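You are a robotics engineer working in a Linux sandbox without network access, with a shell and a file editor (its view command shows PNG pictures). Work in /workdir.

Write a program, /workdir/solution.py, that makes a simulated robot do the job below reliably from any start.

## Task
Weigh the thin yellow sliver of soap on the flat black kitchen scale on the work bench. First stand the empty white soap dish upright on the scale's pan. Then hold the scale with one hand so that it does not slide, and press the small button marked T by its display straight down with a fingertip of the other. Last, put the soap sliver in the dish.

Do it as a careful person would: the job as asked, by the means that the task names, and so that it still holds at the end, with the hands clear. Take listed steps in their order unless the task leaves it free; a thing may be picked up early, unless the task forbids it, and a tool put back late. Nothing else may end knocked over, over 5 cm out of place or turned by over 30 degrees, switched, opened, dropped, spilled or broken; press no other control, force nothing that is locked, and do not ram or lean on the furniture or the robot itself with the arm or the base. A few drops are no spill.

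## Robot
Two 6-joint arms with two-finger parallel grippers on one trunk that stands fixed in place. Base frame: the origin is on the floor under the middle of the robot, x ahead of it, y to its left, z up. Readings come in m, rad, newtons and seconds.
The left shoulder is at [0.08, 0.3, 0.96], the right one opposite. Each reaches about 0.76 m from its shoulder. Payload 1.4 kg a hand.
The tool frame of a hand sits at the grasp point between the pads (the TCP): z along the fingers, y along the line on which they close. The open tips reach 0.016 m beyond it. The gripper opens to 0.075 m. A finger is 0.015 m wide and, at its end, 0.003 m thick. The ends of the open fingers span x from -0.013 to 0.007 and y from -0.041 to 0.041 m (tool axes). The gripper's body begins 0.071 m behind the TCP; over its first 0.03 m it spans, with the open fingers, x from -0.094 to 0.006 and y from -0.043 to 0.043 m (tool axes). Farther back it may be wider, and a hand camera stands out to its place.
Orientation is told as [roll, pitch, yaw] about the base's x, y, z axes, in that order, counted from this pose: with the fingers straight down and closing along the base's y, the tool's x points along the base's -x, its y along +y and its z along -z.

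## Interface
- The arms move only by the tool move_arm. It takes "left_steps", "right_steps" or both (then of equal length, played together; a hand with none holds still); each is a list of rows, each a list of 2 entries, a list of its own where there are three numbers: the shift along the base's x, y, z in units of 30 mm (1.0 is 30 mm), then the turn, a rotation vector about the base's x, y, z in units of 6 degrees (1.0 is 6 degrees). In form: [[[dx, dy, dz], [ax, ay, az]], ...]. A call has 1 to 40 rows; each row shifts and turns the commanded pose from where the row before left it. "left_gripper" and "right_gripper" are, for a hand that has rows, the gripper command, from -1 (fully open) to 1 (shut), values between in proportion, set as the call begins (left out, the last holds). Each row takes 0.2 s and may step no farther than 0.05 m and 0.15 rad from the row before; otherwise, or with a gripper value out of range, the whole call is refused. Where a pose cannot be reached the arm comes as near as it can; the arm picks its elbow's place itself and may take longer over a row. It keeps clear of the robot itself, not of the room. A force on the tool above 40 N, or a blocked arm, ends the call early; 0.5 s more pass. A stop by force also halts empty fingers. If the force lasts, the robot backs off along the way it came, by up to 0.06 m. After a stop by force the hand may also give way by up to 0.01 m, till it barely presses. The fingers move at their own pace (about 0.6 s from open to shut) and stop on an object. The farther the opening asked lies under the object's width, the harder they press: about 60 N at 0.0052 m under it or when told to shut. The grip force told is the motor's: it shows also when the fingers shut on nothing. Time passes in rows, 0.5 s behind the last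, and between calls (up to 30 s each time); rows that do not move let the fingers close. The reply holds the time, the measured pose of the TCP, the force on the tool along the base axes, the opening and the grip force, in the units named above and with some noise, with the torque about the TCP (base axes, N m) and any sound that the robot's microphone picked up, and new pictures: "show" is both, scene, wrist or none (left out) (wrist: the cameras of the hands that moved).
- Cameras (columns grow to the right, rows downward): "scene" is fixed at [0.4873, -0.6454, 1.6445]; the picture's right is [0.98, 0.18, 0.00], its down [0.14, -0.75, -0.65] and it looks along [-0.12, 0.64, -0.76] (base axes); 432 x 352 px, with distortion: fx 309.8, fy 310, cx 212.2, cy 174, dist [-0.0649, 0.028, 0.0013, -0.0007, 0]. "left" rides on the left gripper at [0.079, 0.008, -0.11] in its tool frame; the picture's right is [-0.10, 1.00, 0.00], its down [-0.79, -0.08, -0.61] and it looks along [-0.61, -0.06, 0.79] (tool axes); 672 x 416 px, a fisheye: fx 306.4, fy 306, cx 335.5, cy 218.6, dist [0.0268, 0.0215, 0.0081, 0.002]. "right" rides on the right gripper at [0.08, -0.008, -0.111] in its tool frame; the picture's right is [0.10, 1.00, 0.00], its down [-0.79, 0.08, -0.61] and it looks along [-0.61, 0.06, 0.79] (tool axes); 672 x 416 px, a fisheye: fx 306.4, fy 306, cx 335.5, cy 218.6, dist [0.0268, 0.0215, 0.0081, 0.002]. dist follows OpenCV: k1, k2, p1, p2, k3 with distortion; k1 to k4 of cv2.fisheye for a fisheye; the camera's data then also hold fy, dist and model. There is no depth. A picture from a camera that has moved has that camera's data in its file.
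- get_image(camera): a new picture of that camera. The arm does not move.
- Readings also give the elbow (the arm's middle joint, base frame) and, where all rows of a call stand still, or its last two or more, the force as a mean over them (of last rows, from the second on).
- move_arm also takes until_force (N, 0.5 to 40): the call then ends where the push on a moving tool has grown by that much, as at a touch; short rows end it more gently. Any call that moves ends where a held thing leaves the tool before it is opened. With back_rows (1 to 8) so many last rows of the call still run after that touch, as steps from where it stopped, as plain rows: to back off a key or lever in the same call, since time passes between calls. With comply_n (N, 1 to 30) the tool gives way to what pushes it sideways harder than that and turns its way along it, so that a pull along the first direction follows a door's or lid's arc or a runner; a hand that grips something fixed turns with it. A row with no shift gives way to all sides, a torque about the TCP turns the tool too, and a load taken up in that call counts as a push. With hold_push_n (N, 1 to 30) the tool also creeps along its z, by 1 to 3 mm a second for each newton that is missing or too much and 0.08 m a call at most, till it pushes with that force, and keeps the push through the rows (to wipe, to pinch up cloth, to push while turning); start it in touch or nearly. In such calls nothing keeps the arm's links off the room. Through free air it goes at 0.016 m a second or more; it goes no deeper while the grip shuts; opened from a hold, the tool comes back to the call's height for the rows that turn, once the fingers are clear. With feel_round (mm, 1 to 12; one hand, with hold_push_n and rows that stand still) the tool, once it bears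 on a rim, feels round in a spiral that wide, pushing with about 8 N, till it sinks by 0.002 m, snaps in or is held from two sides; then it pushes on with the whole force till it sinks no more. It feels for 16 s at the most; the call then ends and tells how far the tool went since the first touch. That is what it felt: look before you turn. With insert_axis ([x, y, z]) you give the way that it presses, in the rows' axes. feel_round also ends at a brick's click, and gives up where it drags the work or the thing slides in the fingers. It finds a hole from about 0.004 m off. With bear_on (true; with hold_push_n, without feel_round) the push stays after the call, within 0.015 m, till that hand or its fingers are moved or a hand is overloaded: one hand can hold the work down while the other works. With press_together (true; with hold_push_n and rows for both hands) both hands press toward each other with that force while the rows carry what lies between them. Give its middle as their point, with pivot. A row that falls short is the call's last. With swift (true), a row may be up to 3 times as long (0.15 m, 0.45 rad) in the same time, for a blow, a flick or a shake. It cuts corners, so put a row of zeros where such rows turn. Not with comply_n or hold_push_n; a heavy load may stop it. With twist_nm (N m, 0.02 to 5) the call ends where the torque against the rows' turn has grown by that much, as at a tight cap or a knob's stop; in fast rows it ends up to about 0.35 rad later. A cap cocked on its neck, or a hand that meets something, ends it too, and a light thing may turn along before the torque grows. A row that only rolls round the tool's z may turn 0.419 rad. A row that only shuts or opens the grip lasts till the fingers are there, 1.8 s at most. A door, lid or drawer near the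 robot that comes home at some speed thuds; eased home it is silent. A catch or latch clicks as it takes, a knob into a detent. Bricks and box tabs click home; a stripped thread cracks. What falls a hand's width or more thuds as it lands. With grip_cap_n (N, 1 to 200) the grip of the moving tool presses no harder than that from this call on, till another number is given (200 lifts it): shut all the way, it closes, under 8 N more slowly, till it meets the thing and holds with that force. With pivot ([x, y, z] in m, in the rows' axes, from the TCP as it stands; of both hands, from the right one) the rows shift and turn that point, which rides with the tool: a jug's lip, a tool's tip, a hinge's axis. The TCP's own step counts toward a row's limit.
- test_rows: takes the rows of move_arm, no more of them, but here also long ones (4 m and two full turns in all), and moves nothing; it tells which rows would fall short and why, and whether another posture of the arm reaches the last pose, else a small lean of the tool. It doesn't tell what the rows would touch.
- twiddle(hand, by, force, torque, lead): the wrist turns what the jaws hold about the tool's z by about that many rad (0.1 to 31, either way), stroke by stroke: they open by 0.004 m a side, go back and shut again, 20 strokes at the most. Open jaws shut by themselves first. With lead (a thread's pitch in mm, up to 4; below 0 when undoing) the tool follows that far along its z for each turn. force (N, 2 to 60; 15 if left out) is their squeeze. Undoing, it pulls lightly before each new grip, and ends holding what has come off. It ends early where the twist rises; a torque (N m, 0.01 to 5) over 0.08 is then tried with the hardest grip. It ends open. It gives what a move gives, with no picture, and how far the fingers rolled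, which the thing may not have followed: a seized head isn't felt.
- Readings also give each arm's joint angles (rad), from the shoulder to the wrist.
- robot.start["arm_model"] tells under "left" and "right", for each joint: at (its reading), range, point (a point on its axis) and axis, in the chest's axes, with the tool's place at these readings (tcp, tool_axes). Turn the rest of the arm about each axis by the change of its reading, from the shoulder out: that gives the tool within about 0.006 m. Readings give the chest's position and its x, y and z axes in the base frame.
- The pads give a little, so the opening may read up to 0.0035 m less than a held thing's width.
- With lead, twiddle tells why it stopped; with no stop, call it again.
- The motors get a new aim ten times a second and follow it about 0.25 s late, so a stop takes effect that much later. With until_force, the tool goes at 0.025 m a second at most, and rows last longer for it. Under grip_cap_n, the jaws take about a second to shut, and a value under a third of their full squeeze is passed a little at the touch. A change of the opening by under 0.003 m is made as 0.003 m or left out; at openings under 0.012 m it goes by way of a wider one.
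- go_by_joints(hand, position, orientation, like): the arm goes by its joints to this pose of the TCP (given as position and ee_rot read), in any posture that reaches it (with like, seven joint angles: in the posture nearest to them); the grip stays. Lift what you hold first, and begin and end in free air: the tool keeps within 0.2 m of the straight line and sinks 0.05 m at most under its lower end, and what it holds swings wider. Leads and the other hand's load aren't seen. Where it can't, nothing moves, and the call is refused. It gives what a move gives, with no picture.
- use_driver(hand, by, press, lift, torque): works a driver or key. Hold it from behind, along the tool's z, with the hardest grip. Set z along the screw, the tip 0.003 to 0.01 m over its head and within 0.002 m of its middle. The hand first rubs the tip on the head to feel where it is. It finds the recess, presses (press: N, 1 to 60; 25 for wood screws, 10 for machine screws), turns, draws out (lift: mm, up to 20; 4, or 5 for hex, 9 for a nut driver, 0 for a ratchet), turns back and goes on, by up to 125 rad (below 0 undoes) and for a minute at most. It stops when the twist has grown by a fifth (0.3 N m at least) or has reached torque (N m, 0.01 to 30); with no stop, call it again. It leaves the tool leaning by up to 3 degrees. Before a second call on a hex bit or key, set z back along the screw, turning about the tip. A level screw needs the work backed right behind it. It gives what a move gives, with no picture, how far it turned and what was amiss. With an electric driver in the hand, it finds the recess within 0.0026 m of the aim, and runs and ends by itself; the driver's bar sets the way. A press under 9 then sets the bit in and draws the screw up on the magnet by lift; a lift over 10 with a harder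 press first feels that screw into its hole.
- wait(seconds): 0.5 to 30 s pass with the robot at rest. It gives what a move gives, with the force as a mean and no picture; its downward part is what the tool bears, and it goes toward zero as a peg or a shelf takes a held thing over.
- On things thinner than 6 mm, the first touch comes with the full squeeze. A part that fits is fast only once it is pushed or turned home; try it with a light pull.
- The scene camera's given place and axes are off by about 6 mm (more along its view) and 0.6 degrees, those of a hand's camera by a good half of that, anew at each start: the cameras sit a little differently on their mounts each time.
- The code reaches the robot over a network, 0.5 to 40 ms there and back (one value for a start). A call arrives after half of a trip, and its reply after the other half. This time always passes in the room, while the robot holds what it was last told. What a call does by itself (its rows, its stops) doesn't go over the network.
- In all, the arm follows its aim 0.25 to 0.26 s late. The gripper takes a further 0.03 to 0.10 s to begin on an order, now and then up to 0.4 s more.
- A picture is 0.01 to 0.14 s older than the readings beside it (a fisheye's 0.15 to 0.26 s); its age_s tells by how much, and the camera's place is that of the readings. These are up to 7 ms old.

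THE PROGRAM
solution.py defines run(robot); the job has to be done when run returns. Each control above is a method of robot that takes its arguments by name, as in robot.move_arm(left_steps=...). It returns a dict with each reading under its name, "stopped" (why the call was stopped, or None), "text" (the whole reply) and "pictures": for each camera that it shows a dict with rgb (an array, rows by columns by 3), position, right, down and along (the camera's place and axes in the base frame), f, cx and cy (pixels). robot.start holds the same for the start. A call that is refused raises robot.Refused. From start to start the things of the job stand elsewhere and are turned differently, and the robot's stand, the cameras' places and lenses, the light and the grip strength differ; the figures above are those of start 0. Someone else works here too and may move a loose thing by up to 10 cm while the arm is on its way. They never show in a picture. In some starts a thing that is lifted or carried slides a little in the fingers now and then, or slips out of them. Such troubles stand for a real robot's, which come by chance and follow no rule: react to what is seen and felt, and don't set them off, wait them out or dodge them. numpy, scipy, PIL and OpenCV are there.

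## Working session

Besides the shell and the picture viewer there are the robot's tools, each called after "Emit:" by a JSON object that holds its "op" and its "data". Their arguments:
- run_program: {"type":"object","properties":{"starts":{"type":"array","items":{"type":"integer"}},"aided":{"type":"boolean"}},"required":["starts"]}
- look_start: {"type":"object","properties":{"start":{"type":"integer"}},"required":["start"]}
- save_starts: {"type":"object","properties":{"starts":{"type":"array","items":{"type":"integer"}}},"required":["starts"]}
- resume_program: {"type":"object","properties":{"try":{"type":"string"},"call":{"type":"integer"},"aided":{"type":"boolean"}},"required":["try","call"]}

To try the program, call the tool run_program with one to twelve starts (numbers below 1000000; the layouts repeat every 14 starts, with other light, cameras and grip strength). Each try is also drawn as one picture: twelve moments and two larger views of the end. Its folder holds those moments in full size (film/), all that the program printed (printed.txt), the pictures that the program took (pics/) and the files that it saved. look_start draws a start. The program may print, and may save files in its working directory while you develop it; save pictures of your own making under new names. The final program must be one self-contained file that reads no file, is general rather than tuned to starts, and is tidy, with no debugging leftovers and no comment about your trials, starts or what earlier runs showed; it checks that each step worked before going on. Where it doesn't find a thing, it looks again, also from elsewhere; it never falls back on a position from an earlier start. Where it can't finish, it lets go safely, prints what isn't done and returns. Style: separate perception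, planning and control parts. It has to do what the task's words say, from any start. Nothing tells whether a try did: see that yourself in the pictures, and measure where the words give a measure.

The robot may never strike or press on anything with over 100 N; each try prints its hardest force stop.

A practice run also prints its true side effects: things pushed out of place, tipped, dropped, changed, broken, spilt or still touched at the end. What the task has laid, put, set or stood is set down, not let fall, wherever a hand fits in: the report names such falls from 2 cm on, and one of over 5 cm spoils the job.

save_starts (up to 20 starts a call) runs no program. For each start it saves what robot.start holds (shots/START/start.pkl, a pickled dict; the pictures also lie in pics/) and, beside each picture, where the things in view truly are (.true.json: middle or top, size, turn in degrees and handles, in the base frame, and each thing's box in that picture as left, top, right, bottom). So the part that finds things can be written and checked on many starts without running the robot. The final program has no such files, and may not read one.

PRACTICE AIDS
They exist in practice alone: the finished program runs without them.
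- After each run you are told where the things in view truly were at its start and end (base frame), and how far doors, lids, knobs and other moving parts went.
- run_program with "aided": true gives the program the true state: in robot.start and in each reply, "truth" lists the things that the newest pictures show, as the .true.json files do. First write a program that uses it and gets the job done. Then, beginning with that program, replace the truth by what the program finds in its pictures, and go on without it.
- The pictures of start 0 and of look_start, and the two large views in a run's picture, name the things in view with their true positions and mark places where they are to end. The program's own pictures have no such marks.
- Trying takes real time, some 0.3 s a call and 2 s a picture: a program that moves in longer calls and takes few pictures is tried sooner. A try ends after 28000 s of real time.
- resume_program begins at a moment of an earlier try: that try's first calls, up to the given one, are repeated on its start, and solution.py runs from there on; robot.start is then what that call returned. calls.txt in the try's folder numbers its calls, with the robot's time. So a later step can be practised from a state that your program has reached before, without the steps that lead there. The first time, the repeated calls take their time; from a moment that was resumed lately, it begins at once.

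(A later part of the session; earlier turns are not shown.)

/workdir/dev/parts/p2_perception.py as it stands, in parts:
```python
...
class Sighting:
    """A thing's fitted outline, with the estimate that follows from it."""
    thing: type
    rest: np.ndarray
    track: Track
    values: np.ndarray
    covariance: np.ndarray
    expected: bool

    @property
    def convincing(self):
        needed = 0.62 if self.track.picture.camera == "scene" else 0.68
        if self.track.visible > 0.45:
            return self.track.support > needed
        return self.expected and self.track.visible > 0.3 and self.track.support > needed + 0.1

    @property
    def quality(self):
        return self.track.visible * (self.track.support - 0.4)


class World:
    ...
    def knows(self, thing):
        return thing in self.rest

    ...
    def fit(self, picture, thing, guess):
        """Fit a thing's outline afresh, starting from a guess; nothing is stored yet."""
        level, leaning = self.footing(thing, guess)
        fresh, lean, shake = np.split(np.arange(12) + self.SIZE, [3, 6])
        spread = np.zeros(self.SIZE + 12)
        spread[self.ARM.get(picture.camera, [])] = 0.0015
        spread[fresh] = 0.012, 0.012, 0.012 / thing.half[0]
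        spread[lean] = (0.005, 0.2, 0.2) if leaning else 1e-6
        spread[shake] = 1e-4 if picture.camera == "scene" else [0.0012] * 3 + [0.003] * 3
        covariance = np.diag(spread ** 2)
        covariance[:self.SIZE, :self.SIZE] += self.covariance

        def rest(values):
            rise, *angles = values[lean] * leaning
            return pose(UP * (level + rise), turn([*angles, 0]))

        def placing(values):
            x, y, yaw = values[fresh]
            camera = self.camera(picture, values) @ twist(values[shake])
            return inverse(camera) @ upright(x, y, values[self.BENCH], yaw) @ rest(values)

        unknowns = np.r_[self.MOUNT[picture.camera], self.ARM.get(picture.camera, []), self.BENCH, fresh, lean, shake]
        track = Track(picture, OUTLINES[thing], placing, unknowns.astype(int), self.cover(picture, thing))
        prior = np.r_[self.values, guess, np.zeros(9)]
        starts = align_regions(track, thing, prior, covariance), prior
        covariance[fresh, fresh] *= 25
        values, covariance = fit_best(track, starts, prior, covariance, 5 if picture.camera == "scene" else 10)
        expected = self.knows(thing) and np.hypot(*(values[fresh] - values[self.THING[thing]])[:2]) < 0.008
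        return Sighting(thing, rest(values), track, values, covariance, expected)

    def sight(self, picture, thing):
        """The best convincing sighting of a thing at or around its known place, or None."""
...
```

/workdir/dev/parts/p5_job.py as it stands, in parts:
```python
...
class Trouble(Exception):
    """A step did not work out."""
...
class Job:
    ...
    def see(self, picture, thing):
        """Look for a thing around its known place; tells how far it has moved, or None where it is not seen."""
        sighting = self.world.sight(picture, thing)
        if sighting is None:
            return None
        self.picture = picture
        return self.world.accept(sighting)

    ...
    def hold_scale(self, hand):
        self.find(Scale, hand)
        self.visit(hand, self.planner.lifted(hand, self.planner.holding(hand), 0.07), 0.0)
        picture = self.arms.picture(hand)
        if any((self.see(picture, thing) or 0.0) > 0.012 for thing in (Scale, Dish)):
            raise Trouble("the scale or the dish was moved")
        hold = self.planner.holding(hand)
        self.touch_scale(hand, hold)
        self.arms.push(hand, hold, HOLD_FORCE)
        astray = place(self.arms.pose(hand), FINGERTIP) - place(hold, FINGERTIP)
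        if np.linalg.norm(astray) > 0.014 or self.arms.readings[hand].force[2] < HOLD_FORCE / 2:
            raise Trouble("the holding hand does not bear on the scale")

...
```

```bash
cd /workdir/dev; cat parts/p3_planning.py
```

```text
# ======================================================================================
# Planning: where the hands look from, grip, press and let go, and the ways between
# ======================================================================================

def aim(heading, tilt, roll=0.0):
    """Tool rotations whose fingers lean by `tilt` toward `heading`, rolled about that heading."""
    heading, tilt, roll = np.broadcast_arrays(heading, tilt, roll)
    spin = np.multiply.outer
    return turn(spin(heading, UP)) @ turn(spin(roll, (1.0, 0, 0))) @ turn(spin(tilt, (0, -1.0, 0))) @ FINGERS_DOWN


def heading_of(poses):
    return np.arctan2(-poses[..., 0, 1], poses[..., 1, 1])


def tool_at(point, rotation, on_tool):
    """Tool poses that bring a point of the tool to a point in the room."""
    return pose(point - rotation @ np.asarray(on_tool, float), rotation)


def choices(*axes):
    return [values.ravel() for values in np.meshgrid(*axes, indexing="ij")]


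def degrees(*bounds):
    return np.radians(np.arange(*bounds))


def join(*paths):
    """One path of several, each of which starts where the one before it ends."""
    return np.concatenate([paths[0][:1]] + [path[1:] for path in paths if np.abs(path[-1] - path[0]).max() > 1e-4])


def edge_points(corners, count):
    """Points on all lines between the corners of a convex body."""
    first, second = np.triu_indices(len(corners), 1)
    share = np.linspace(0, 1, count)[:, None, None]
    points = (corners[first] * (1 - share) + corners[second] * share).reshape(-1, 3)
    return points[np.unique(np.round(points / 0.003), axis=0, return_index=True)[1]]


def finger_points(opening):
    parts = finger_corners(opening, 1) + finger_corners(opening, -1)
    return np.vstack(parts + [edge_points(part, 6) for part in parts])


BODY_POINTS = np.vstack([edge_points(box_corners(*box), 5) for box in (PALM, HAND_CAMERA, WRIST)])
FINGERTIP = np.array([0.005, 0.0, 0.016])
OPENING = {Dish: 0.034, Soap: 0.068}  # of the fingers as they come down around a thing
LETTING_GO = 0.007  # by which the fingers open inside the dish


def gap_between_hands(poses, other):
    """About how far the hand at each of some poses is from the other hand."""
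    points = place(inverse(other) @ poses, BODY_POINTS)[..., None, :]
    low, high = np.moveaxis([PALM, HAND_CAMERA, WRIST], -1, 0)
    return np.linalg.norm(np.maximum(np.maximum(low - points, points - high), 0), axis=-1).min((-1, -2))


def gap_to(thing, points):
    """About how far points in a thing's frame are from it; negative inside."""
    flat, z = points[..., :2], points[..., 2]
    if thing is not Dish:
        return np.maximum((np.abs(flat) - thing.half).max(-1), z - thing.height)
    levels, widths = Dish.rings[:-1, 0, 2], Dish.rings[:-1].max(1)
    half = np.stack([np.interp(z, levels, widths[:, k]) for k in (0, 1)], -1)
    radius = np.linalg.norm(flat / half, axis=-1) + 1e-9
    outside = (radius - 1) * radius / (np.linalg.norm(flat / half ** 2, axis=-1) + 1e-9)
    hollow = np.minimum(-outside - Dish.wall, z - Dish.floor)
    return np.maximum(np.maximum(outside, z - Dish.height), hollow)


class NoWay(Exception):
    """No reachable and clear way to do something was found."""


class Planner:
    """Chooses among many sampled hand poses by reach, clearance and cost."""

    LEAST_SLACK = 0.07
    HOVER = 0.045  # above a grip or a press, for a last look
    HEADROOM = 0.02  # between a carried thing and what it passes over
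    CRUISE = 0.11  # above the bench, for an empty hand on its way
    LOOKOUT = 0.17  # above the bench, for a hand that looks
    PINCH_ROLL = 0.09  # with this roll of the hand the pinched dish hangs about level

    def __init__(self, world):
        self.world = world

    # ---- reach and clearance

    def postures(self, hand, poses):
        """The joint readings at which a hand truly has these poses, and their slack."""
        chain = self.world.chains[hand]
        joints, slack = chain.solve(poses)
        told = joints - self.world.values[World.ARM[hand]]
        return told, np.minimum(slack, chain.slack(told))

    def strain(self, hand, *stages):
        """The cost of reaching all of several poses; infinite where one is out of reach."""
        slack = np.min([self.postures(hand, poses)[1] for poses in stages], 0)
        return np.where(slack > self.LEAST_SLACK, 40 * np.maximum(0.27 - slack, 0) ** 2, np.inf)

    def clearance(self, points, things):
        """How near each set of points comes to some things, as far as these are known."""
        gaps = [gap_to(thing, place(inverse(self.world.pose_of(thing)), points)).min(-1)
                for thing in things if self.world.knows(thing)]
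        return np.min(gaps + [np.full(points.shape[:-2], 1.0)], 0)

    def body_clearance(self, poses):
        points = place(poses, BODY_POINTS)
        return np.minimum(self.clearance(points, (Scale, Dish, Soap)), points[..., 2].min(-1) - self.world.bench)

    def crowding(self, poses, opening, things):
        """The cost of the fingers being near some things, or the rest of the hand near anything."""
        gap = np.minimum(self.clearance(place(poses, finger_points(opening)), things), self.body_clearance(poses) - 0.006)
        return np.where(gap > 0.002, (np.maximum(0.014 - gap, 0) / 0.007) ** 2, np.inf)

    @staticmethod
    def cheapest(cost, checks, what, batch=150):
        """The index of the least total cost; `checks` adds dearer terms, and is asked only where it matters."""
        order, best, least = np.argsort(cost), None, np.inf
        for first in range(0, len(order), batch):
            index = order[first:first + batch]
            if cost[index[0]] >= least:
                break
            total = cost[index] + checks(index)
            if total.min() < least:
                best, least = index[total.argmin()], total.min()
        if best is None:
            raise NoWay("no way was found to " + what)
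        return best

    # ---- ways

    @staticmethod
    def line(start, end, step):
        """Poses along a straight line, about `step` apart, from start to end."""
        shift, rotation = difference(start, end)
        count = int(np.ceil(max(np.linalg.norm(shift) / step, np.linalg.norm(rotation) / min(5 * step, 0.12), 1e-6)))
        share = np.linspace(0, 1, count + 1)[:, None]
        return pose(start[:3, 3] + share * shift, turn(share * rotation) @ start[:3, :3])

    def swing(self, hand, start, end):
        """Poses along an even motion of the joints, which stays within reach."""
        chain = self.world.chains[hand]
        first, last = chain.solve(np.array([start, end]))[0]
        fine = chain.tool(np.linspace(first, last, 21))
        shift, rotation = (20 * np.linalg.norm(part, axis=1).max() for part in difference(fine[:-1], fine[1:]))
        return chain.tool(np.linspace(first, last, int(np.ceil(max(shift / 0.035, rotation / 0.125, 1e-6))) + 1))

    def lifted(self, hand, start, height):
        """The pose above a given one, drawn in toward the shoulder as little as the reach allows."""
        bearing = self.world.chains[hand].bearing(start[:3, 3])
        inward = np.array([-np.cos(bearing), -np.sin(bearing), 0.0])
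        poses = shifted(start, UP * height + np.arange(0, 0.10, 0.005)[:, None] * inward)
        return poses[(self.postures(hand, poses)[1] > self.LEAST_SLACK).argmax()]

    def transit(self, hand, start, goal):
        """Poses that lead up out of the things' level, across, and down to a goal."""
        first, last = (self.lifted(hand, end, max(self.world.bench + self.CRUISE - end[2, 3], 0)) for end in (start, goal))
        return join(self.line(start, first, 0.02), self.swing(hand, first, last), self.line(last, goal, 0.02))

    def carriage(self, hand, start, goal):
        """Poses that carry a held thing to a goal, no higher than the things on its way call for."""
        path = self.line(start, goal, 0.012)
        thing, in_tool = self.world.held[hand]
        load = np.vstack([place(in_tool, thing.rings[:2, ::4].reshape(-1, 3)), BODY_POINTS])
        rises = np.arange(-0.05, 0.07, 0.002)
        points = place(shifted(path[:, None], rises[:, None] * UP), load)
        clear = np.ones(points.shape[:2], bool) & (points[..., 2].min(-1) > self.world.bench + 0.02)
        for other in (Scale, Dish, Soap):
            if self.world.knows(other):
                local = place(inverse(self.world.pose_of(other)), points)
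                inside = (np.abs(local[..., :2]) < np.add(other.half, 0.02)).all(-1) & (local[..., 2] < other.height + self.HEADROOM)
                clear &= ~inside.any(-1)
        heights = path[:, 2, 3] + rises[clear.argmax(1)]
        heights[[0, -1]] = path[[0, -1], 2, 3]
        steps = np.abs(np.subtract.outer(*2 * [np.arange(len(path))]))
        path[1:-1, 2, 3] = (heights - 0.008 * steps).max(1)[1:-1]
        return np.array([start] + [self.lifted(hand, each, 0.0) for each in path[1:]])

    def parked(self, hand):
        """A pose beside the robot, out of the other hand's and the scene camera's way."""
        shoulder = self.world.chains[hand].shoulder
        side = np.sign(shoulder[1])
        return pose((shoulder[0] + 0.19, shoulder[1] + 0.12 * side, self.world.bench + 0.17), aim(0.35 * side, 0.26))

    # ---- poses for the steps of the job

    def view(self, hand, point, distance, veer=0.0):
        """A high pose from which the hand's camera sees a point steeply and clear of the fingers."""
        turned, tilt, below, farther = choices(degrees(-30, 31, 10), degrees(-5, 51, 5), degrees(12, 25, 4),
                                               np.arange(0, 0.22, 0.02))
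        rotation = aim(self.world.chains[hand].bearing(point) + veer + turned, tilt)
        sight = np.c_[0 * below, -np.sin(below), np.cos(below)] * (distance + farther)[:, None]
        on_tool = place(self.world.mount(hand), sight)
        poses = pose(point - (rotation @ on_tool[..., None])[..., 0], rotation)
        cost = 1.5 * (tilt - below) + 2 * turned ** 2 + 8 * farther
        cost[poses[:, 2, 3] < self.world.bench + self.LOOKOUT] = np.inf
        return poses[self.cheapest(cost, lambda i: self.strain(hand, poses[i]), "look from there")]

    def search_points(self):
        """Points spread over the bench, each with the hand that is to look there."""
        for ahead, aside in ((0.35, 0.8), (0.47, 0.9), (0.40, 0.2), (0.38, 1.5)):
            for hand in HANDS:
                x, y, _ = self.world.chains[hand].shoulder
                yield hand, np.array([x + ahead, y * aside, self.world.bench])

    def nearer_hand(self, point):
        return min(HANDS, key=lambda hand: np.linalg.norm(point - self.world.chains[hand].shoulder))

    def crosswise(self, hand, spot, yaw):
        """The cost of the dish at a spot not lying lengthwise to the hand that is to bring the soap."""
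        return (wrap(yaw - self.world.chains[other_hand(hand)].bearing(spot), np.pi) / 0.35) ** 2

    def dish_grip(self, hand):
        """A pinch on the dish's wall with which it can also be stood on the pan."""
        chain, dish = self.world.chains[hand], self.world.pose_of(Dish)
        spot = place(self.world.pose_of(Scale), Scale.pan)
        around, side, tilt, turned = choices(degrees(0, 360, 10), (-1, 1), degrees(15, 56, 5), degrees(-36, 37, 9))
        outward = np.c_[np.cos(around), np.sin(around), 0 * around]
        on_wall = ellipse_points(*np.subtract(Dish.half, Dish.wall), outward) + UP * (Dish.height - 0.012)
        heading = around + side * np.pi / 2
        grips = tool_at(on_wall, aim(heading, tilt, side * self.PINCH_ROLL), (-0.001, 0, 0.003))
        yaw = chain.bearing(spot) + turned - heading
        picks, stands = dish @ grips, upright(*spot, yaw)
        lever = (on_wall[:, :2] * np.c_[np.cos(heading), np.sin(heading)]).sum(1)
        cost = (self.crosswise(hand, spot, yaw) + 1.5 * tilt ** 2 + 3 * turned ** 2 + 0.3 * (lever / 0.012) ** 2
                + 0.8 * wrap(heading + yaw_of(dish) - chain.bearing(dish[:3, 3])) ** 2)

        def checks(i):
            places = stands[i] @ grips[i]
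            ends = [picks[i], places] + [shifted(poses, UP * self.HOVER) for poses in (picks[i], places)]
            return self.strain(hand, *ends) + self.crowding(picks[i], OPENING[Dish], (Scale, Soap))

        return picks[self.cheapest(cost, checks, "take the dish and stand it on the pan")]

    def standing(self, hand):
        """The tool's pose at which the held dish stands level on the pan."""
        spot = place(self.world.pose_of(Scale), Scale.pan)
        bearing = self.world.chains[hand].bearing(spot)
        yaw, nearer = choices(degrees(0, 360, 4), np.arange(0, 0.016, 0.005))
        poses = upright(spot[0] - nearer * np.cos(bearing), spot[1] - nearer * np.sin(bearing), spot[2], yaw)
        poses = poses @ inverse(self.world.held[hand][1])
        cost = self.crosswise(hand, spot, yaw) + 3 * wrap(heading_of(poses) - bearing) ** 2 + (nearer / 0.006) ** 2

        def checks(i):
            return self.strain(hand, poses[i], shifted(poses[i], UP * 0.03)) + self.crowding(poses[i], OPENING[Dish], (Scale,))

        return poses[self.cheapest(cost, checks, "stand the dish on the pan")]

    def over_pan(self, hand):
        return shifted(self.standing(hand), UP * self.HEADROOM)

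    def presser(self):
        """The hand on the button's side of the scale."""
        scale = self.world.pose_of(Scale)
        return HANDS[int(place(scale, Scale.button)[1] < place(scale, Scale.ledge)[1])]

    def pressing(self, hand):
        return self.fingertip(hand, place(self.world.pose_of(Scale), Scale.button))

    def holding(self, hand):
        return self.fingertip(hand, place(self.world.pose_of(Scale), Scale.ledge), self.pressing(other_hand(hand)))

    def fingertip(self, hand, point, beside=None):
        """The steepest clear pose of the shut fingers with their tip on a point, beside the other hand's pose."""
        turned, tilt = choices(degrees(-45, 46, 5), degrees(0, 51, 3))
        heading = self.world.chains[hand].bearing(point) + turned
        poses = tool_at(point, aim(heading, tilt), FINGERTIP)

        def checks(i):
            cost = self.strain(hand, poses[i], shifted(poses[i], UP * 0.03)) + self.crowding(poses[i], 0.0, (Dish, Soap))
            if beside is None:
                return cost
            gap = np.min([gap_between_hands(poses[i], shifted(beside, UP * rise)) for rise in (0, 0.05, 0.1)], 0)
            return cost + np.where(gap > 0.008, (np.maximum(0.025 - gap, 0) / 0.01) ** 2, np.inf)

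        straight_on = wrap(heading - yaw_of(self.world.pose_of(Scale))) ** 2
        return poses[self.cheapest(5 * tilt ** 2 + turned ** 2 + straight_on, checks, "put a fingertip on the scale")]

    def soap_grip(self, hand):
        """A grip across the soap's width that leans about as much as the reach to the dish calls for."""
        chain, soap, dish = self.world.chains[hand], self.world.pose_of(Soap), self.world.pose_of(Dish)
        tilts = degrees(5, 56, 2.5)
        above = tool_at(dish[:3, 3] + UP * 0.07, aim(chain.bearing(dish[:3, 3]), tilts), FINGERTIP)
        needed = tilts[(self.strain(hand, above) + tilts).argmin()]
        flip, tilt, roll, along, askew = choices((0, np.pi), degrees(-10, 51, 5), degrees(-9, 10, 1.5),
                                                 np.arange(-0.012, 0.013, 0.004), degrees(-8, 9, 4))
        tips = np.c_[along * np.cos(flip), 0 * along, 0.002 + Soap.half[1] * np.abs(roll)]
        poses = soap @ tool_at(tips, aim(flip + askew, tilt, roll), (0.005, 0, 0.016))
        cost = (((tilt - needed) / 0.3) ** 2 + (roll / 0.05) ** 2 + ((along + 0.002) / 0.008) ** 2 + (askew / 0.06) ** 2
                + 0.2 * wrap(yaw_of(soap) + flip - chain.bearing(soap[:3, 3])) ** 2)
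        beside = (Dish,) if self.world.on_scale(Soap) else (Dish, Scale)

        def checks(i):
            above = shifted(poses[i], UP * 0.02)
            return self.strain(hand, poses[i], above) + self.crowding(poses[i], OPENING[Soap], beside)

        return poses[self.cheapest(cost, checks, "take the soap")]

    def laying(self, hand):
        """The tool's pose that holds the soap as low in the dish as the opened fingers fit."""
        dish, opening = self.world.pose_of(Dish), 2 * Soap.half[1] + LETTING_GO
        flip, turned, pitch, along, drop = choices((0, np.pi), degrees(-30, 31, 6), degrees(-24, 25, 4),
                                                   np.arange(-0.012, 0.013, 0.004), np.arange(0.001, 0.020, 0.002))
        height = Dish.floor + drop + (Soap.half[0] - 0.005) * np.abs(np.sin(pitch))
        rotation = turn(np.multiply.outer(flip + turned, UP)) @ turn(np.multiply.outer(pitch, (0, 1.0, 0)))
        soaps = dish @ pose(np.c_[along, 0 * along, height], rotation)
        poses = soaps @ inverse(self.world.held[hand][1])
        cost = (height - Dish.floor) / 0.004 + (turned / 0.3) ** 2 + (along / 0.01) ** 2
        cost[np.abs(wrap(heading_of(poses) - self.world.chains[hand].bearing(dish[:3, 3]))) > 1.7] = np.inf
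        tips = finger_points(opening)

        def checks(i):
            gap = self.clearance(place(poses[i], tips), (Dish,))
            fits = (gap > 0) & (self.clearance(place(soaps[i], Soap.rings[1]), (Dish,)) > 0.0005)
            return (np.where(fits, (np.maximum(0.005 - gap, 0) / 0.0025) ** 2, np.inf)
                    + self.crowding(poses[i], opening, ()) + self.strain(hand, poses[i], shifted(poses[i], UP * 0.05)))

        return poses[self.cheapest(cost, checks, "lay the soap in the dish")]

    def over_dish(self, hand):
        """The tool's pose from which the held soap goes straight down into the dish."""
        goal = self.laying(hand)
        lowest = place(goal @ self.world.held[hand][1], Soap.rings[0])[:, 2].min()
        return self.lifted(hand, goal, self.world.pose_of(Dish)[2, 3] + Dish.height + self.HEADROOM - lowest)
```

```bash
cd /workdir/dev; cat parts/p4_control.py; cat ev.sh; cat build.sh; cat tr.py
```

```text
# ======================================================================================
# Control: true hand poses to rows, closed loops on the readings, touch and grip
# ======================================================================================

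ROW_SHIFT, ROW_TURN, ROWS_PER_CALL = 0.03, np.radians(6), 40
STILL = [[0.0, 0.0, 0.0], [0.0, 0.0, 0.0]]
FRICTION_LAG = np.radians([0.13, 0.55, 0.4, 0.3, 0.25, 0.25])  # by which each joint trails its command
STIFFNESS = np.array([80.0, 80.0, 80.0, 10.0, 10.0, 10.0])  # of the joints, in N m per rad


def fingers(hand, opening):
    """The option of a move that sets a hand's opening."""
    return {hand + "_gripper": float(np.clip(1 - 2 * opening / FULL_OPENING, -1, 1))}


class Stopped(Exception):
    """A move ended before its last row."""


class Arms:
    """Moves the hands through true poses; every move starts from where the readings put the hand."""

    def __init__(self, robot, world, planner):
        self.robot, self.world, self.planner = robot, world, planner
        self.command, self.drag = {}, {}
        self.clicks = 0  # how many have been heard
        self._take(robot.start)
        for hand in HANDS:
            self._lose_command(hand)

    def _take(self, reply):
        self.readings = {hand: Reading.of(reply, hand, self.world.chains[hand]) for hand in HANDS}
        self.clicks += "click" in str(reply.get("heard", ""))

    def _lose_command(self, hand):
        self.command[hand], self.drag[hand] = self.readings[hand].joints, np.zeros(6)

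    def pose(self, hand):
        return self.world.tool(hand, self.readings[hand])

    def picture(self, camera):
        return Picture(camera, self.robot.get_image(camera=camera)["pictures"][camera], self.readings)

    # ---- rows

    def _rows(self, hand, commands):
        poses = self.world.chains[hand].tool(np.array([self.command[hand], *commands]))
        rows = []
        for shift, rotation in zip(*difference(poses[:-1], poses[1:])):
            parts = int(max(np.linalg.norm(shift) / 0.048, np.linalg.norm(rotation) / 0.145)) + 1
            rows += parts * [[(shift / parts / ROW_SHIFT).tolist(), (rotation / parts / ROW_TURN).tolist()]]
        return rows

    def _play(self, commands, rest=0, **options):
        """Take one or both hands through lists of joint commands."""
        rows = {hand: self._rows(hand, own) for hand, own in commands.items()}
        count = max(map(len, rows.values())) + rest
        for first in range(0, count, ROWS_PER_CALL):
            steps = {hand + "_steps": (own + [STILL] * (count - len(own)))[first:first + ROWS_PER_CALL]
                     for hand, own in rows.items()}
            try:
                reply = self.robot.move_arm(**steps, **options)
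            except self.robot.Refused as refusal:
                raise Stopped(refusal) from refusal
            self._take(reply)
            reason = reply["stopped"] or next((key for key in reply if "out of reach" in key), None)
            if reason:
                for hand in commands:
                    self._lose_command(hand)
                raise Stopped(reason)
        self.command.update({hand: own[-1] for hand, own in commands.items() if len(own)})

    def _commands(self, hand, path):
        """Joint commands for a path that starts at the hand's pose, with the joints' friction made up for."""
        commands = [self.command[hand]]
        for step in np.diff(self.planner.postures(hand, path)[0], axis=0):
            drag = np.clip(self.drag[hand] + 4 * step, -FRICTION_LAG, FRICTION_LAG)
            commands.append(commands[-1] + step + drag - self.drag[hand])
            self.drag[hand] = drag
        return commands[1:]

    # ---- moves through free air

    def follow(self, paths, **options):
        self._play({hand: self._commands(hand, path) for hand, path in paths.items()}, **options)

    def straight(self, hand, goal, step):
        self.follow({hand: self.planner.line(self.pose(hand), goal, step)})

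    def transit(self, goals, **options):
        """Go to poses by the planner's ways, and come to rest there."""
        paths = {hand: self.planner.transit(hand, self.pose(hand), goal) for hand, goal in goals.items()}
        self.follow(paths, rest=3, **options)

    def lift(self, hand, height):
        self.straight(hand, self.planner.lifted(hand, self.pose(hand), height), 0.008)

    def settle(self, hand, goal, within=0.0015, tries=4):
        """Work off what load and friction leave between a hand and its goal; tells what is left."""
        for attempt in range(tries + 1):
            shift, rotation = difference(self.pose(hand), goal)
            miss = max(np.linalg.norm(shift), 0.08 * np.linalg.norm(rotation))
            if miss < within or attempt == tries or np.linalg.norm(self.lead(hand)) > 0.025:
                return miss
            self.straight(hand, goal, 0.005)

    # ---- touch and grip

    def lead(self, hand):
        """How far the command lies beyond the hand."""
        return self.world.chains[hand].tool(self.command[hand])[:3, 3] - self.readings[hand].tool[:3, 3]

    def sink(self, hand, depth):
        """Lower the command straight down; tells how far the hand followed."""
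        before = self.pose(hand)
        self.straight(hand, shifted(before, -UP * depth), 0.004)
        return before[2, 3] - self.pose(hand)[2, 3]

    def touch_down(self, hand, farthest):
        """Lower a hand in small steps till it stops following; tells whether it did so within a depth."""
        start, shortfall = self.pose(hand)[2, 3], 0.0
        while start - self.pose(hand)[2, 3] < farthest:
            shortfall = max(0.0, shortfall + 0.0022 - self.sink(hand, 0.003))
            if shortfall > 0.0045:
                return True
        return False

    def relax(self, hand):
        """Draw the command back to where the hand is, so that it no longer presses."""
        self.drag[hand] = np.zeros(6)
        self._play({hand: np.linspace(self.command[hand], self.readings[hand].joints, 3)[1:]})

    def push(self, hand, goal, force):
        """Bend the joints so that the fingertip, resting on something above or below a goal, pushes straight down."""
        resting = shifted(goal, UP * place(inverse(pose(place(goal, FINGERTIP))) @ self.pose(hand), FINGERTIP)[2])
        joints = self.planner.postures(hand, resting)[0]
        tool, points, axes = self.world.chains[hand].links(joints)
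        levers = np.cross(axes, place(tool, FINGERTIP) - points)[:, 2]
        self.drag[hand] = np.zeros(6)
        self._play({hand: np.linspace(self.command[hand], joints - force * levers / STIFFNESS, 4)[1:]}, rest=2)

    def grip(self, hand, opening, force=200):
        """Open or shut the fingers; tells where they came to rest."""
        self._play({hand: []}, rest=3, grip_cap_n=force, **fingers(hand, opening))
        return self.readings[hand].opening


#!/bin/bash
# compact event view
for r in "$@"; do for d in /workdir/runs/$r; do echo "== $d"; grep -v 'accept 0 ' $d/events.txt | awk '{k=$2; if(k=="settle"&&$3<4) next; if(k=="sight"&&$5!="NONE"&&substr($6,2)+0>0.8) next; print}'; done; done
#!/bin/bash
cd /workdir/dev/parts; cat "$@" > /workdir/solution.py
# tr.py run...: when did things truly move, and what was heard / stopped
from lib import *
for run in sys.argv[1:]:
    L=pickle.load(open(glob.glob(f'../runs/{run}/log.pkl')[0],'rb'));last={};print('==',run)
    for i,d in enumerate(L):
        if d.get('stopped') or d.get('heard'): print(i,d['tag'][-40:],'stopped:',d.get('stopped'),'heard:',d.get('heard'))
        for t in d.get('truth') or []:
            if t['name'] in NAME.values() and 'centre' in t:
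                v=np.r_[np.array(t['centre'])*1e3,t['yaw']]
                if t['name'] in last and np.abs(v-last[t['name']]).max()>2.5: print(i,d['tag'][-40:],t['name'],last[t['name']],'->',v)
                last[t['name']]=v
```

```bash
cd /workdir/dev; python - <<'E'
import re
p='parts/p2_perception.py';s=open(p).read()
s=s.replace("""    covariance: np.ndarray
    expected: bool

    @property
    def convincing""","""    covariance: np.ndarray
    astray: float  # from where the thing was taken to be

    @property
    def expected(self):
        return self.astray < 0.008

    @property
    def convincing""")
s=s.replace("""        expected = self.knows(thing) and np.hypot(*(values[fresh] - values[self.THING[thing]])[:2]) < 0.008
        return Sighting(thing, rest(values), track, values, covariance, expected)
""","""        astray = np.hypot(*(values[fresh] - values[self.THING[thing]])[:2]) if self.knows(thing) else np.inf
        return Sighting(thing, rest(values), track, values, covariance, astray)
""")
open(p,'w').write(s)
p='parts/p5_job.py';s=open(p).read()
s=s.replace("""        if any((self.see(picture, thing) or 0.0) > 0.012 for thing in (Scale, Dish)):
            raise Trouble("the scale or the dish was moved")
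""","""        dish = self.world.sight(picture, Dish)
        if (self.see(picture, Scale) or 0.0) > 0.012 or dish and dish.astray > 0.025:
            raise Trouble("the scale or the dish was moved")
""")
open(p,'w').write(s)
E
grep -n "sight\|accept" ../runs/012_start20/events.txt 2>/dev/null | head -40; ls ../runs; cat rp.py; cat lib.py
```

```text
1:2 accept inf bench858.6
2:2 accept inf bench858.7
3:2 accept inf bench858.7
4:4 sight left dish v1.00 s1.00 lv0 tilt0 [518.3 346.4]
5:4 accept 0 bench858.3
6:6 sight left scale v0.88 s1.00 lv0 tilt0 [535.9 -50.1]
7:6 accept 0 bench858.3
8:8 sight left dish v0.98 s0.74 lv0 tilt0 [521.2 346.9]
9:8 accept 0 bench858.0
16:17 sight left scale v0.46 s1.00 lv0 tilt0 [540.9 -48.1]
17:17 accept 0 bench856.2
20:28 sight right scale v0.71 s0.99 lv0 tilt0 [538.8 -30.2]
21:28 accept 0 bench857.1
22:28 sight right dish v1.00 s0.92 lv18 tilt0 [563.8 -46.7]
23:28 accept 0 bench857.6
25:31 sight left scale v0.69 s1.00 lv0 tilt0 [542.1 -45.1]
26:31 accept 0 bench857.2
27:33 sight left scale v0.84 s0.79 lv0 tilt0 [544.7 -48.2]
28:33 accept 0 bench856.2
29:33 sight left dish v0.88 s0.73 lv18 tilt0 [568.4 -50.3]
30:33 accept 21 bench856.4
31:36 sight right scale v0.73 s1.00 lv0 tilt0 [543.1 -43.8]
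32:36 accept 0 bench856.5
33:36 sight right dish v1.00 s0.94 lv18 tilt0 [564.2 -47.1]
34:36 accept 21 bench856.6
36:39 sight left scale v0.71 s1.00 lv0 tilt0 [542.4 -43.4]
37:39 accept 0 bench856.6
38:41 sight left scale v0.84 s0.78 lv0 tilt0 [543.4 -45.8]
39:41 accept 0 bench856.1
40:41 sight left dish v0.86 s0.72 lv18 tilt0 [568.3 -47.9]
41:41 accept 20 bench856.2
42:44 sight right scale v0.72 s1.00 lv0 tilt0 [543.5 -43.9]
43:44 accept 0 bench856.3
44:44 sight right dish v1.00 s0.92 lv18 tilt0 [564.2 -46.5]
45:44 accept 20 bench856.4
47:47 sight left scale v0.72 s1.00 lv0 tilt0 [543.2 -42.5]
48:47 accept 0 bench856.4
49:49 sight left scale v0.84 s0.83 lv0 tilt0 [542.7 -44.6]
50:49 accept 0 bench856.2
51:49 sight left dish v0.87 s0.73 lv18 tilt0 [567.8 -47.3]
002_start0
003_start13
003_start14
003_start18
003_start4
003_start7
003_start8
004_start13
004_start14
004_start4
004_start7
004_start8
005_start4
006_start13
007_start13
007_start4
008_start13
008_start4
009_start0
009_start1
009_start2
009_start3
009_start5
009_start6
010_start10
010_start11
010_start12
010_start7
010_start8
010_start9
012_start20
012_start21
012_start22
012_start23
012_start24
012_start25
012_start26
012_start27
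# replay the sightings of a logged run up to call n (approximate state)
from lib import *
def replay(run,n):
    L,ch,W,pic=load(run);[next(W.spot(pic(2),t,1),None) for t in (Scale,Dish,Soap)]
    for line in open(glob.glob(f'../runs/{run}/events.txt')[0]):
        w=line.split();i=int(w[0])
        if i>=n: break
        if w[1]=='sight' and w[4]!='NONE':
            t={'scale':Scale,'dish':Dish,'soap':Soap}[w[3]];W.knows(t) or next(W.spot(pic(i),t,1),None);s=W.sight(pic(i),t)
            if s: W.accept(s)
        if w[1]=='grip' and 20<float(w[2])<30:
            v=tru(L[i],Dish);W.assume(Dish,upright(v[0],v[1],0,v[2]),0.015)
    return L,ch,W,pic
if __name__=='__main__':
    ims=[]
    for a in sys.argv[1:]:
        run,n,t=a.split(':');n=int(n);t={'scale':Scale,'dish':Dish,'soap':Soap}[t];L,ch,W,pic=replay(run,n);p=pic(n)
        for g in [W.values[W.THING[t]]]:
            s=W.fit(p,t,g);print(a,g*1e3,s.values[40:43]*1e3,s.track.visible,s.track.support,tru(L[n],t))
            ims.append(overlay(s.track,s.track.placing(s.values),2,(800,640)))
    mosaic(ims,2)
import glob,pickle,json,sys,time,types
src=''.join(open(f).read() for f in sorted(glob.glob('/workdir/dev/parts/p[1-5]_*.py')))
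open('/tmp/sol_all.py','w').write(src);sys.path.insert(0,'/tmp')
from sol_all import *
np.set_printoptions(linewidth=220,suppress=True,precision=1)
NAME={Scale:'kitchen scale',Dish:'soap dish',Soap:'soap sliver'}
def tru(rep,thing):
    for t in rep.get('truth',[]):
        if t['name']==NAME[thing] and 'centre' in t: return np.array([*t['centre'][:2],np.radians(t['yaw']+(90 if thing is Scale else 0))])
def shot(s):
    d=pickle.load(open(f'/workdir/shots/{s}/start.pkl','rb'));d['truth']=json.load(open(f'/workdir/shots/{s}/pics/000_scene.true.json'))['things'];return d
def pics(d,ch):
    rd={h:Reading.of(d,h,ch[h]) for h in HANDS};return {c:Picture(c,p,rd) for c,p in d['pictures'].items()}
def mkworld(d):
    ch={h:Chain(d,h) for h in HANDS};P=pics(d,ch);return ch,P,World(ch,P)
def draw(track,values,im,col=(255,0,0),k=1):
    fr=track.placing(values);o=track.make_outline(inverse(fr)[:3,3]);px=track.picture.project(place(fr,o.points))
    for u,v in zip(px,track.picture.shows(px,track.hidden)): cv2.circle(im,tuple(np.round((u+.5)*k-.5).astype(int)),0 if k==1 else 1,col if v else (0,0,255),-1)
def mosaic(ims,n,path='/workdir/dev/w.png'):
    h=max(i.shape[0] for i in ims);w=max(i.shape[1] for i in ims)
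    ims=[np.pad(i,((0,h-i.shape[0]),(0,w-i.shape[1]),(0,0))) for i in ims]
    while len(ims)%n: ims.append(ims[0]*0)
    cv2.imwrite(path,np.vstack([np.hstack(ims[i:i+n]) for i in range(0,len(ims),n)])[...,::-1])
def err(v,t,thing): return np.r_[(v[:2]-t[:2])*1e3,np.degrees(wrap(v[2]-t[2],thing.period))]
def load(run):
    L=pickle.load(open(glob.glob(f'/workdir/runs/{run}*/log.pkl')[0],'rb'));ch,P,W=mkworld(L[0]);[W.calibrate_mount(P[h]) for h in HANDS]
    def pic(i):
        j=i
        while 'left_position' not in L[j]: j-=1
        rd={h:Reading.of(L[j],h,ch[h]) for h in HANDS};(c,p),=L[i]['pictures'].items();return Picture(c,p,rd)
    return L,ch,W,pic
def overlay(track,frame,k=2,size=(460,400)):
    p=track.picture;im=cv2.resize(p.rgb,None,fx=k,fy=k,interpolation=cv2.INTER_CUBIC);o=track.make_outline(inverse(frame)[:3,3]);px=p.project(place(frame,o.points))
    for u,v in zip(px,p.shows(px,track.hidden)): cv2.circle(im,tuple(np.round((u+.5)*k-.5).astype(int)),1,(255,0,0) if v else (0,0,255),-1)
    u=np.clip(px.mean(0)*k,0,im.shape[1::-1]).astype(int);w,h=size
    im=np.pad(im,((h,h),(w,w),(0,0)))[u[1]+h//2:u[1]+h//2+h,u[0]+w//2:u[0]+w//2+w]
    return np.ascontiguousarray(im if p.camera=='scene' else im[::-1,::-1])
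def six(T): return np.r_[T[:3,3]*1e3,np.degrees(turn_vector(T[:3,:3]))]
```

```bash
cd /workdir/dev; OMP_NUM_THREADS=1 python rp.py 012_start20:8:dish 012_start20:33:dish 012_start20:33:scale 012_start20:31:scale
```

```text
012_start20:8:dish [  519.6   344.3 -1272.4] [  521.2   346.9 -1242.4] 0.9758064516129032 0.7355371900826446 [ 0.5  0.3 -1.2]
012_start20:33:dish [  563.4   -46.4 -2515.3] [  570.6   -51.8 -2786. ] 0.875 0.6785714285714286 [ 0.6 -0.  -2.5]
012_start20:33:scale [542.7 -43.8 -51.7] [544.7 -47.4 -44.7] 0.8369565217391305 0.7727272727272727 [ 0.5 -0.  -0.1]
012_start20:31:scale [542.9 -43.7 -50.4] [542.1 -44.3 -53.6] 0.6956521739130435 1.0 [ 0.5 -0.  -0.1]
```

View /workdir/dev/w.png

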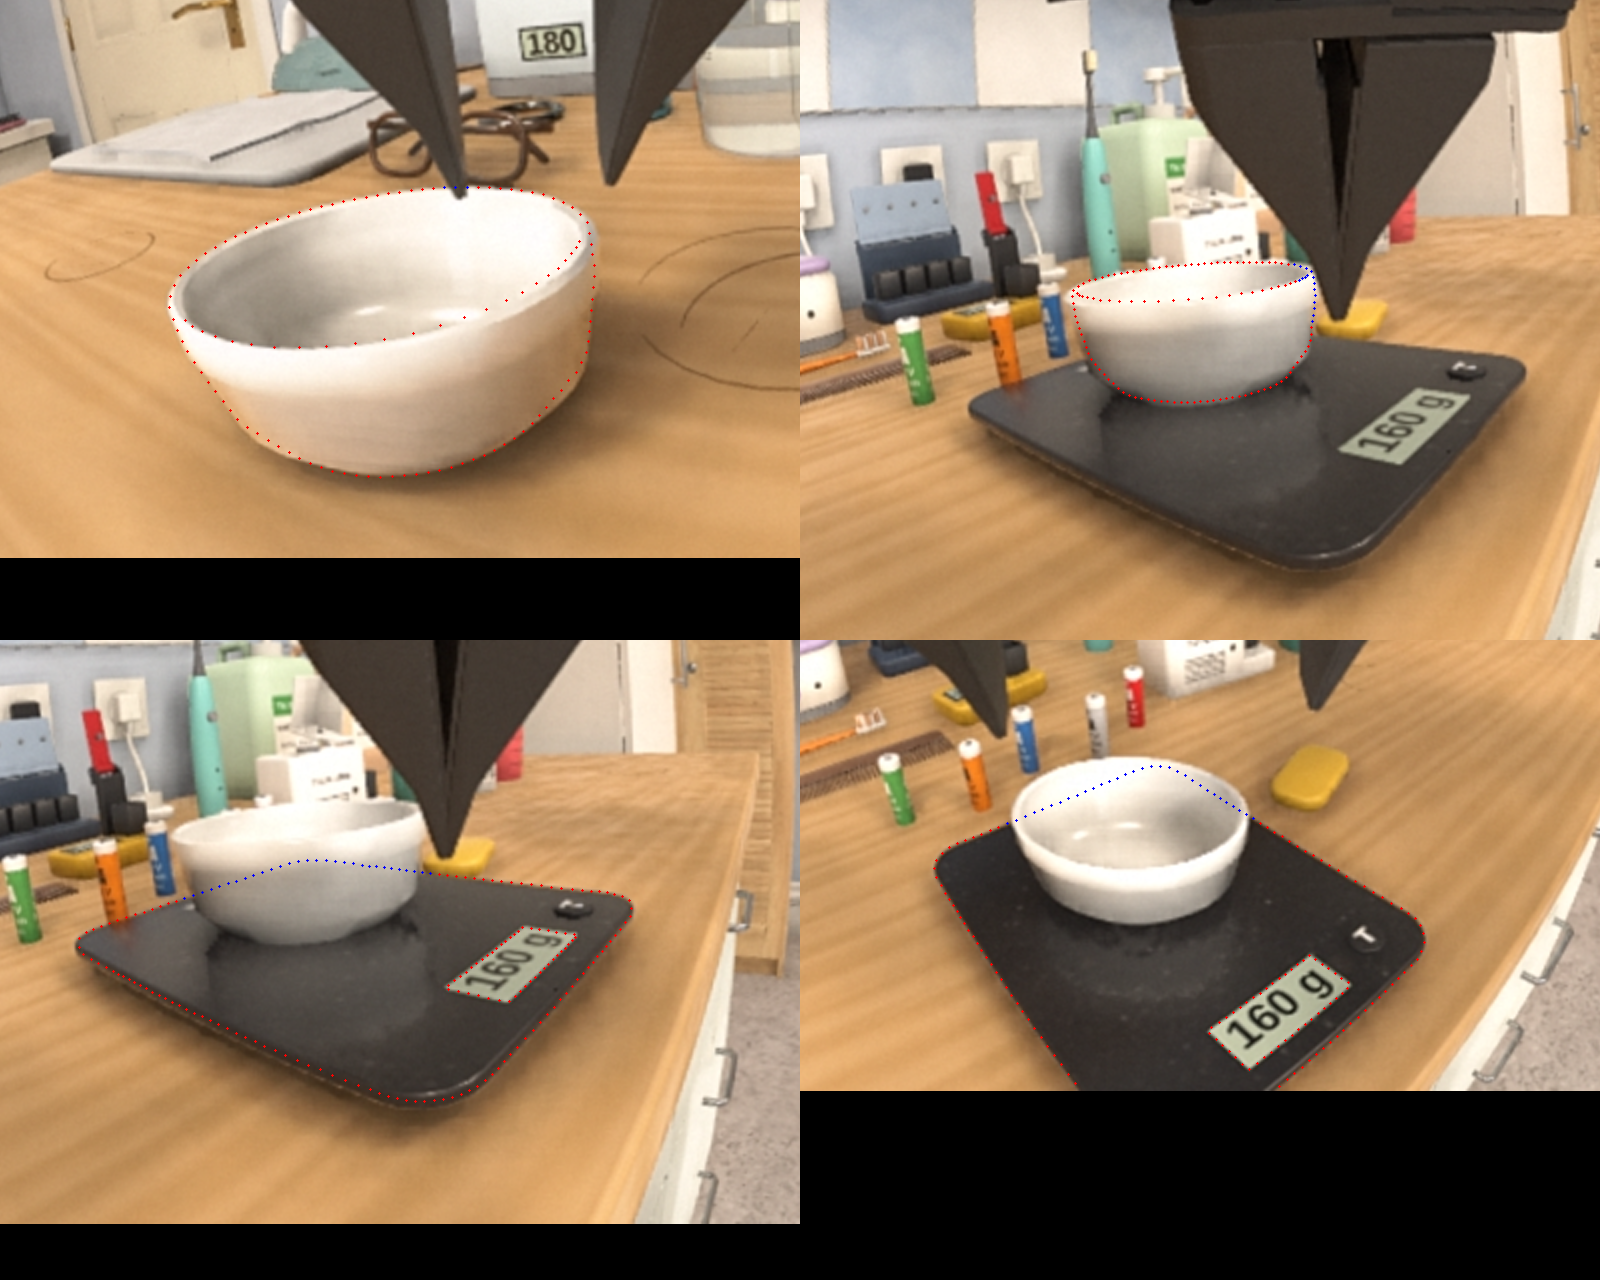

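```bash
cd /workdir/dev; cat parts/p[1-59]_*.py > ../solution.py; python -c "import ast;ast.parse(open('/workdir/solution.py').read())"
```

```text
(no output)
```

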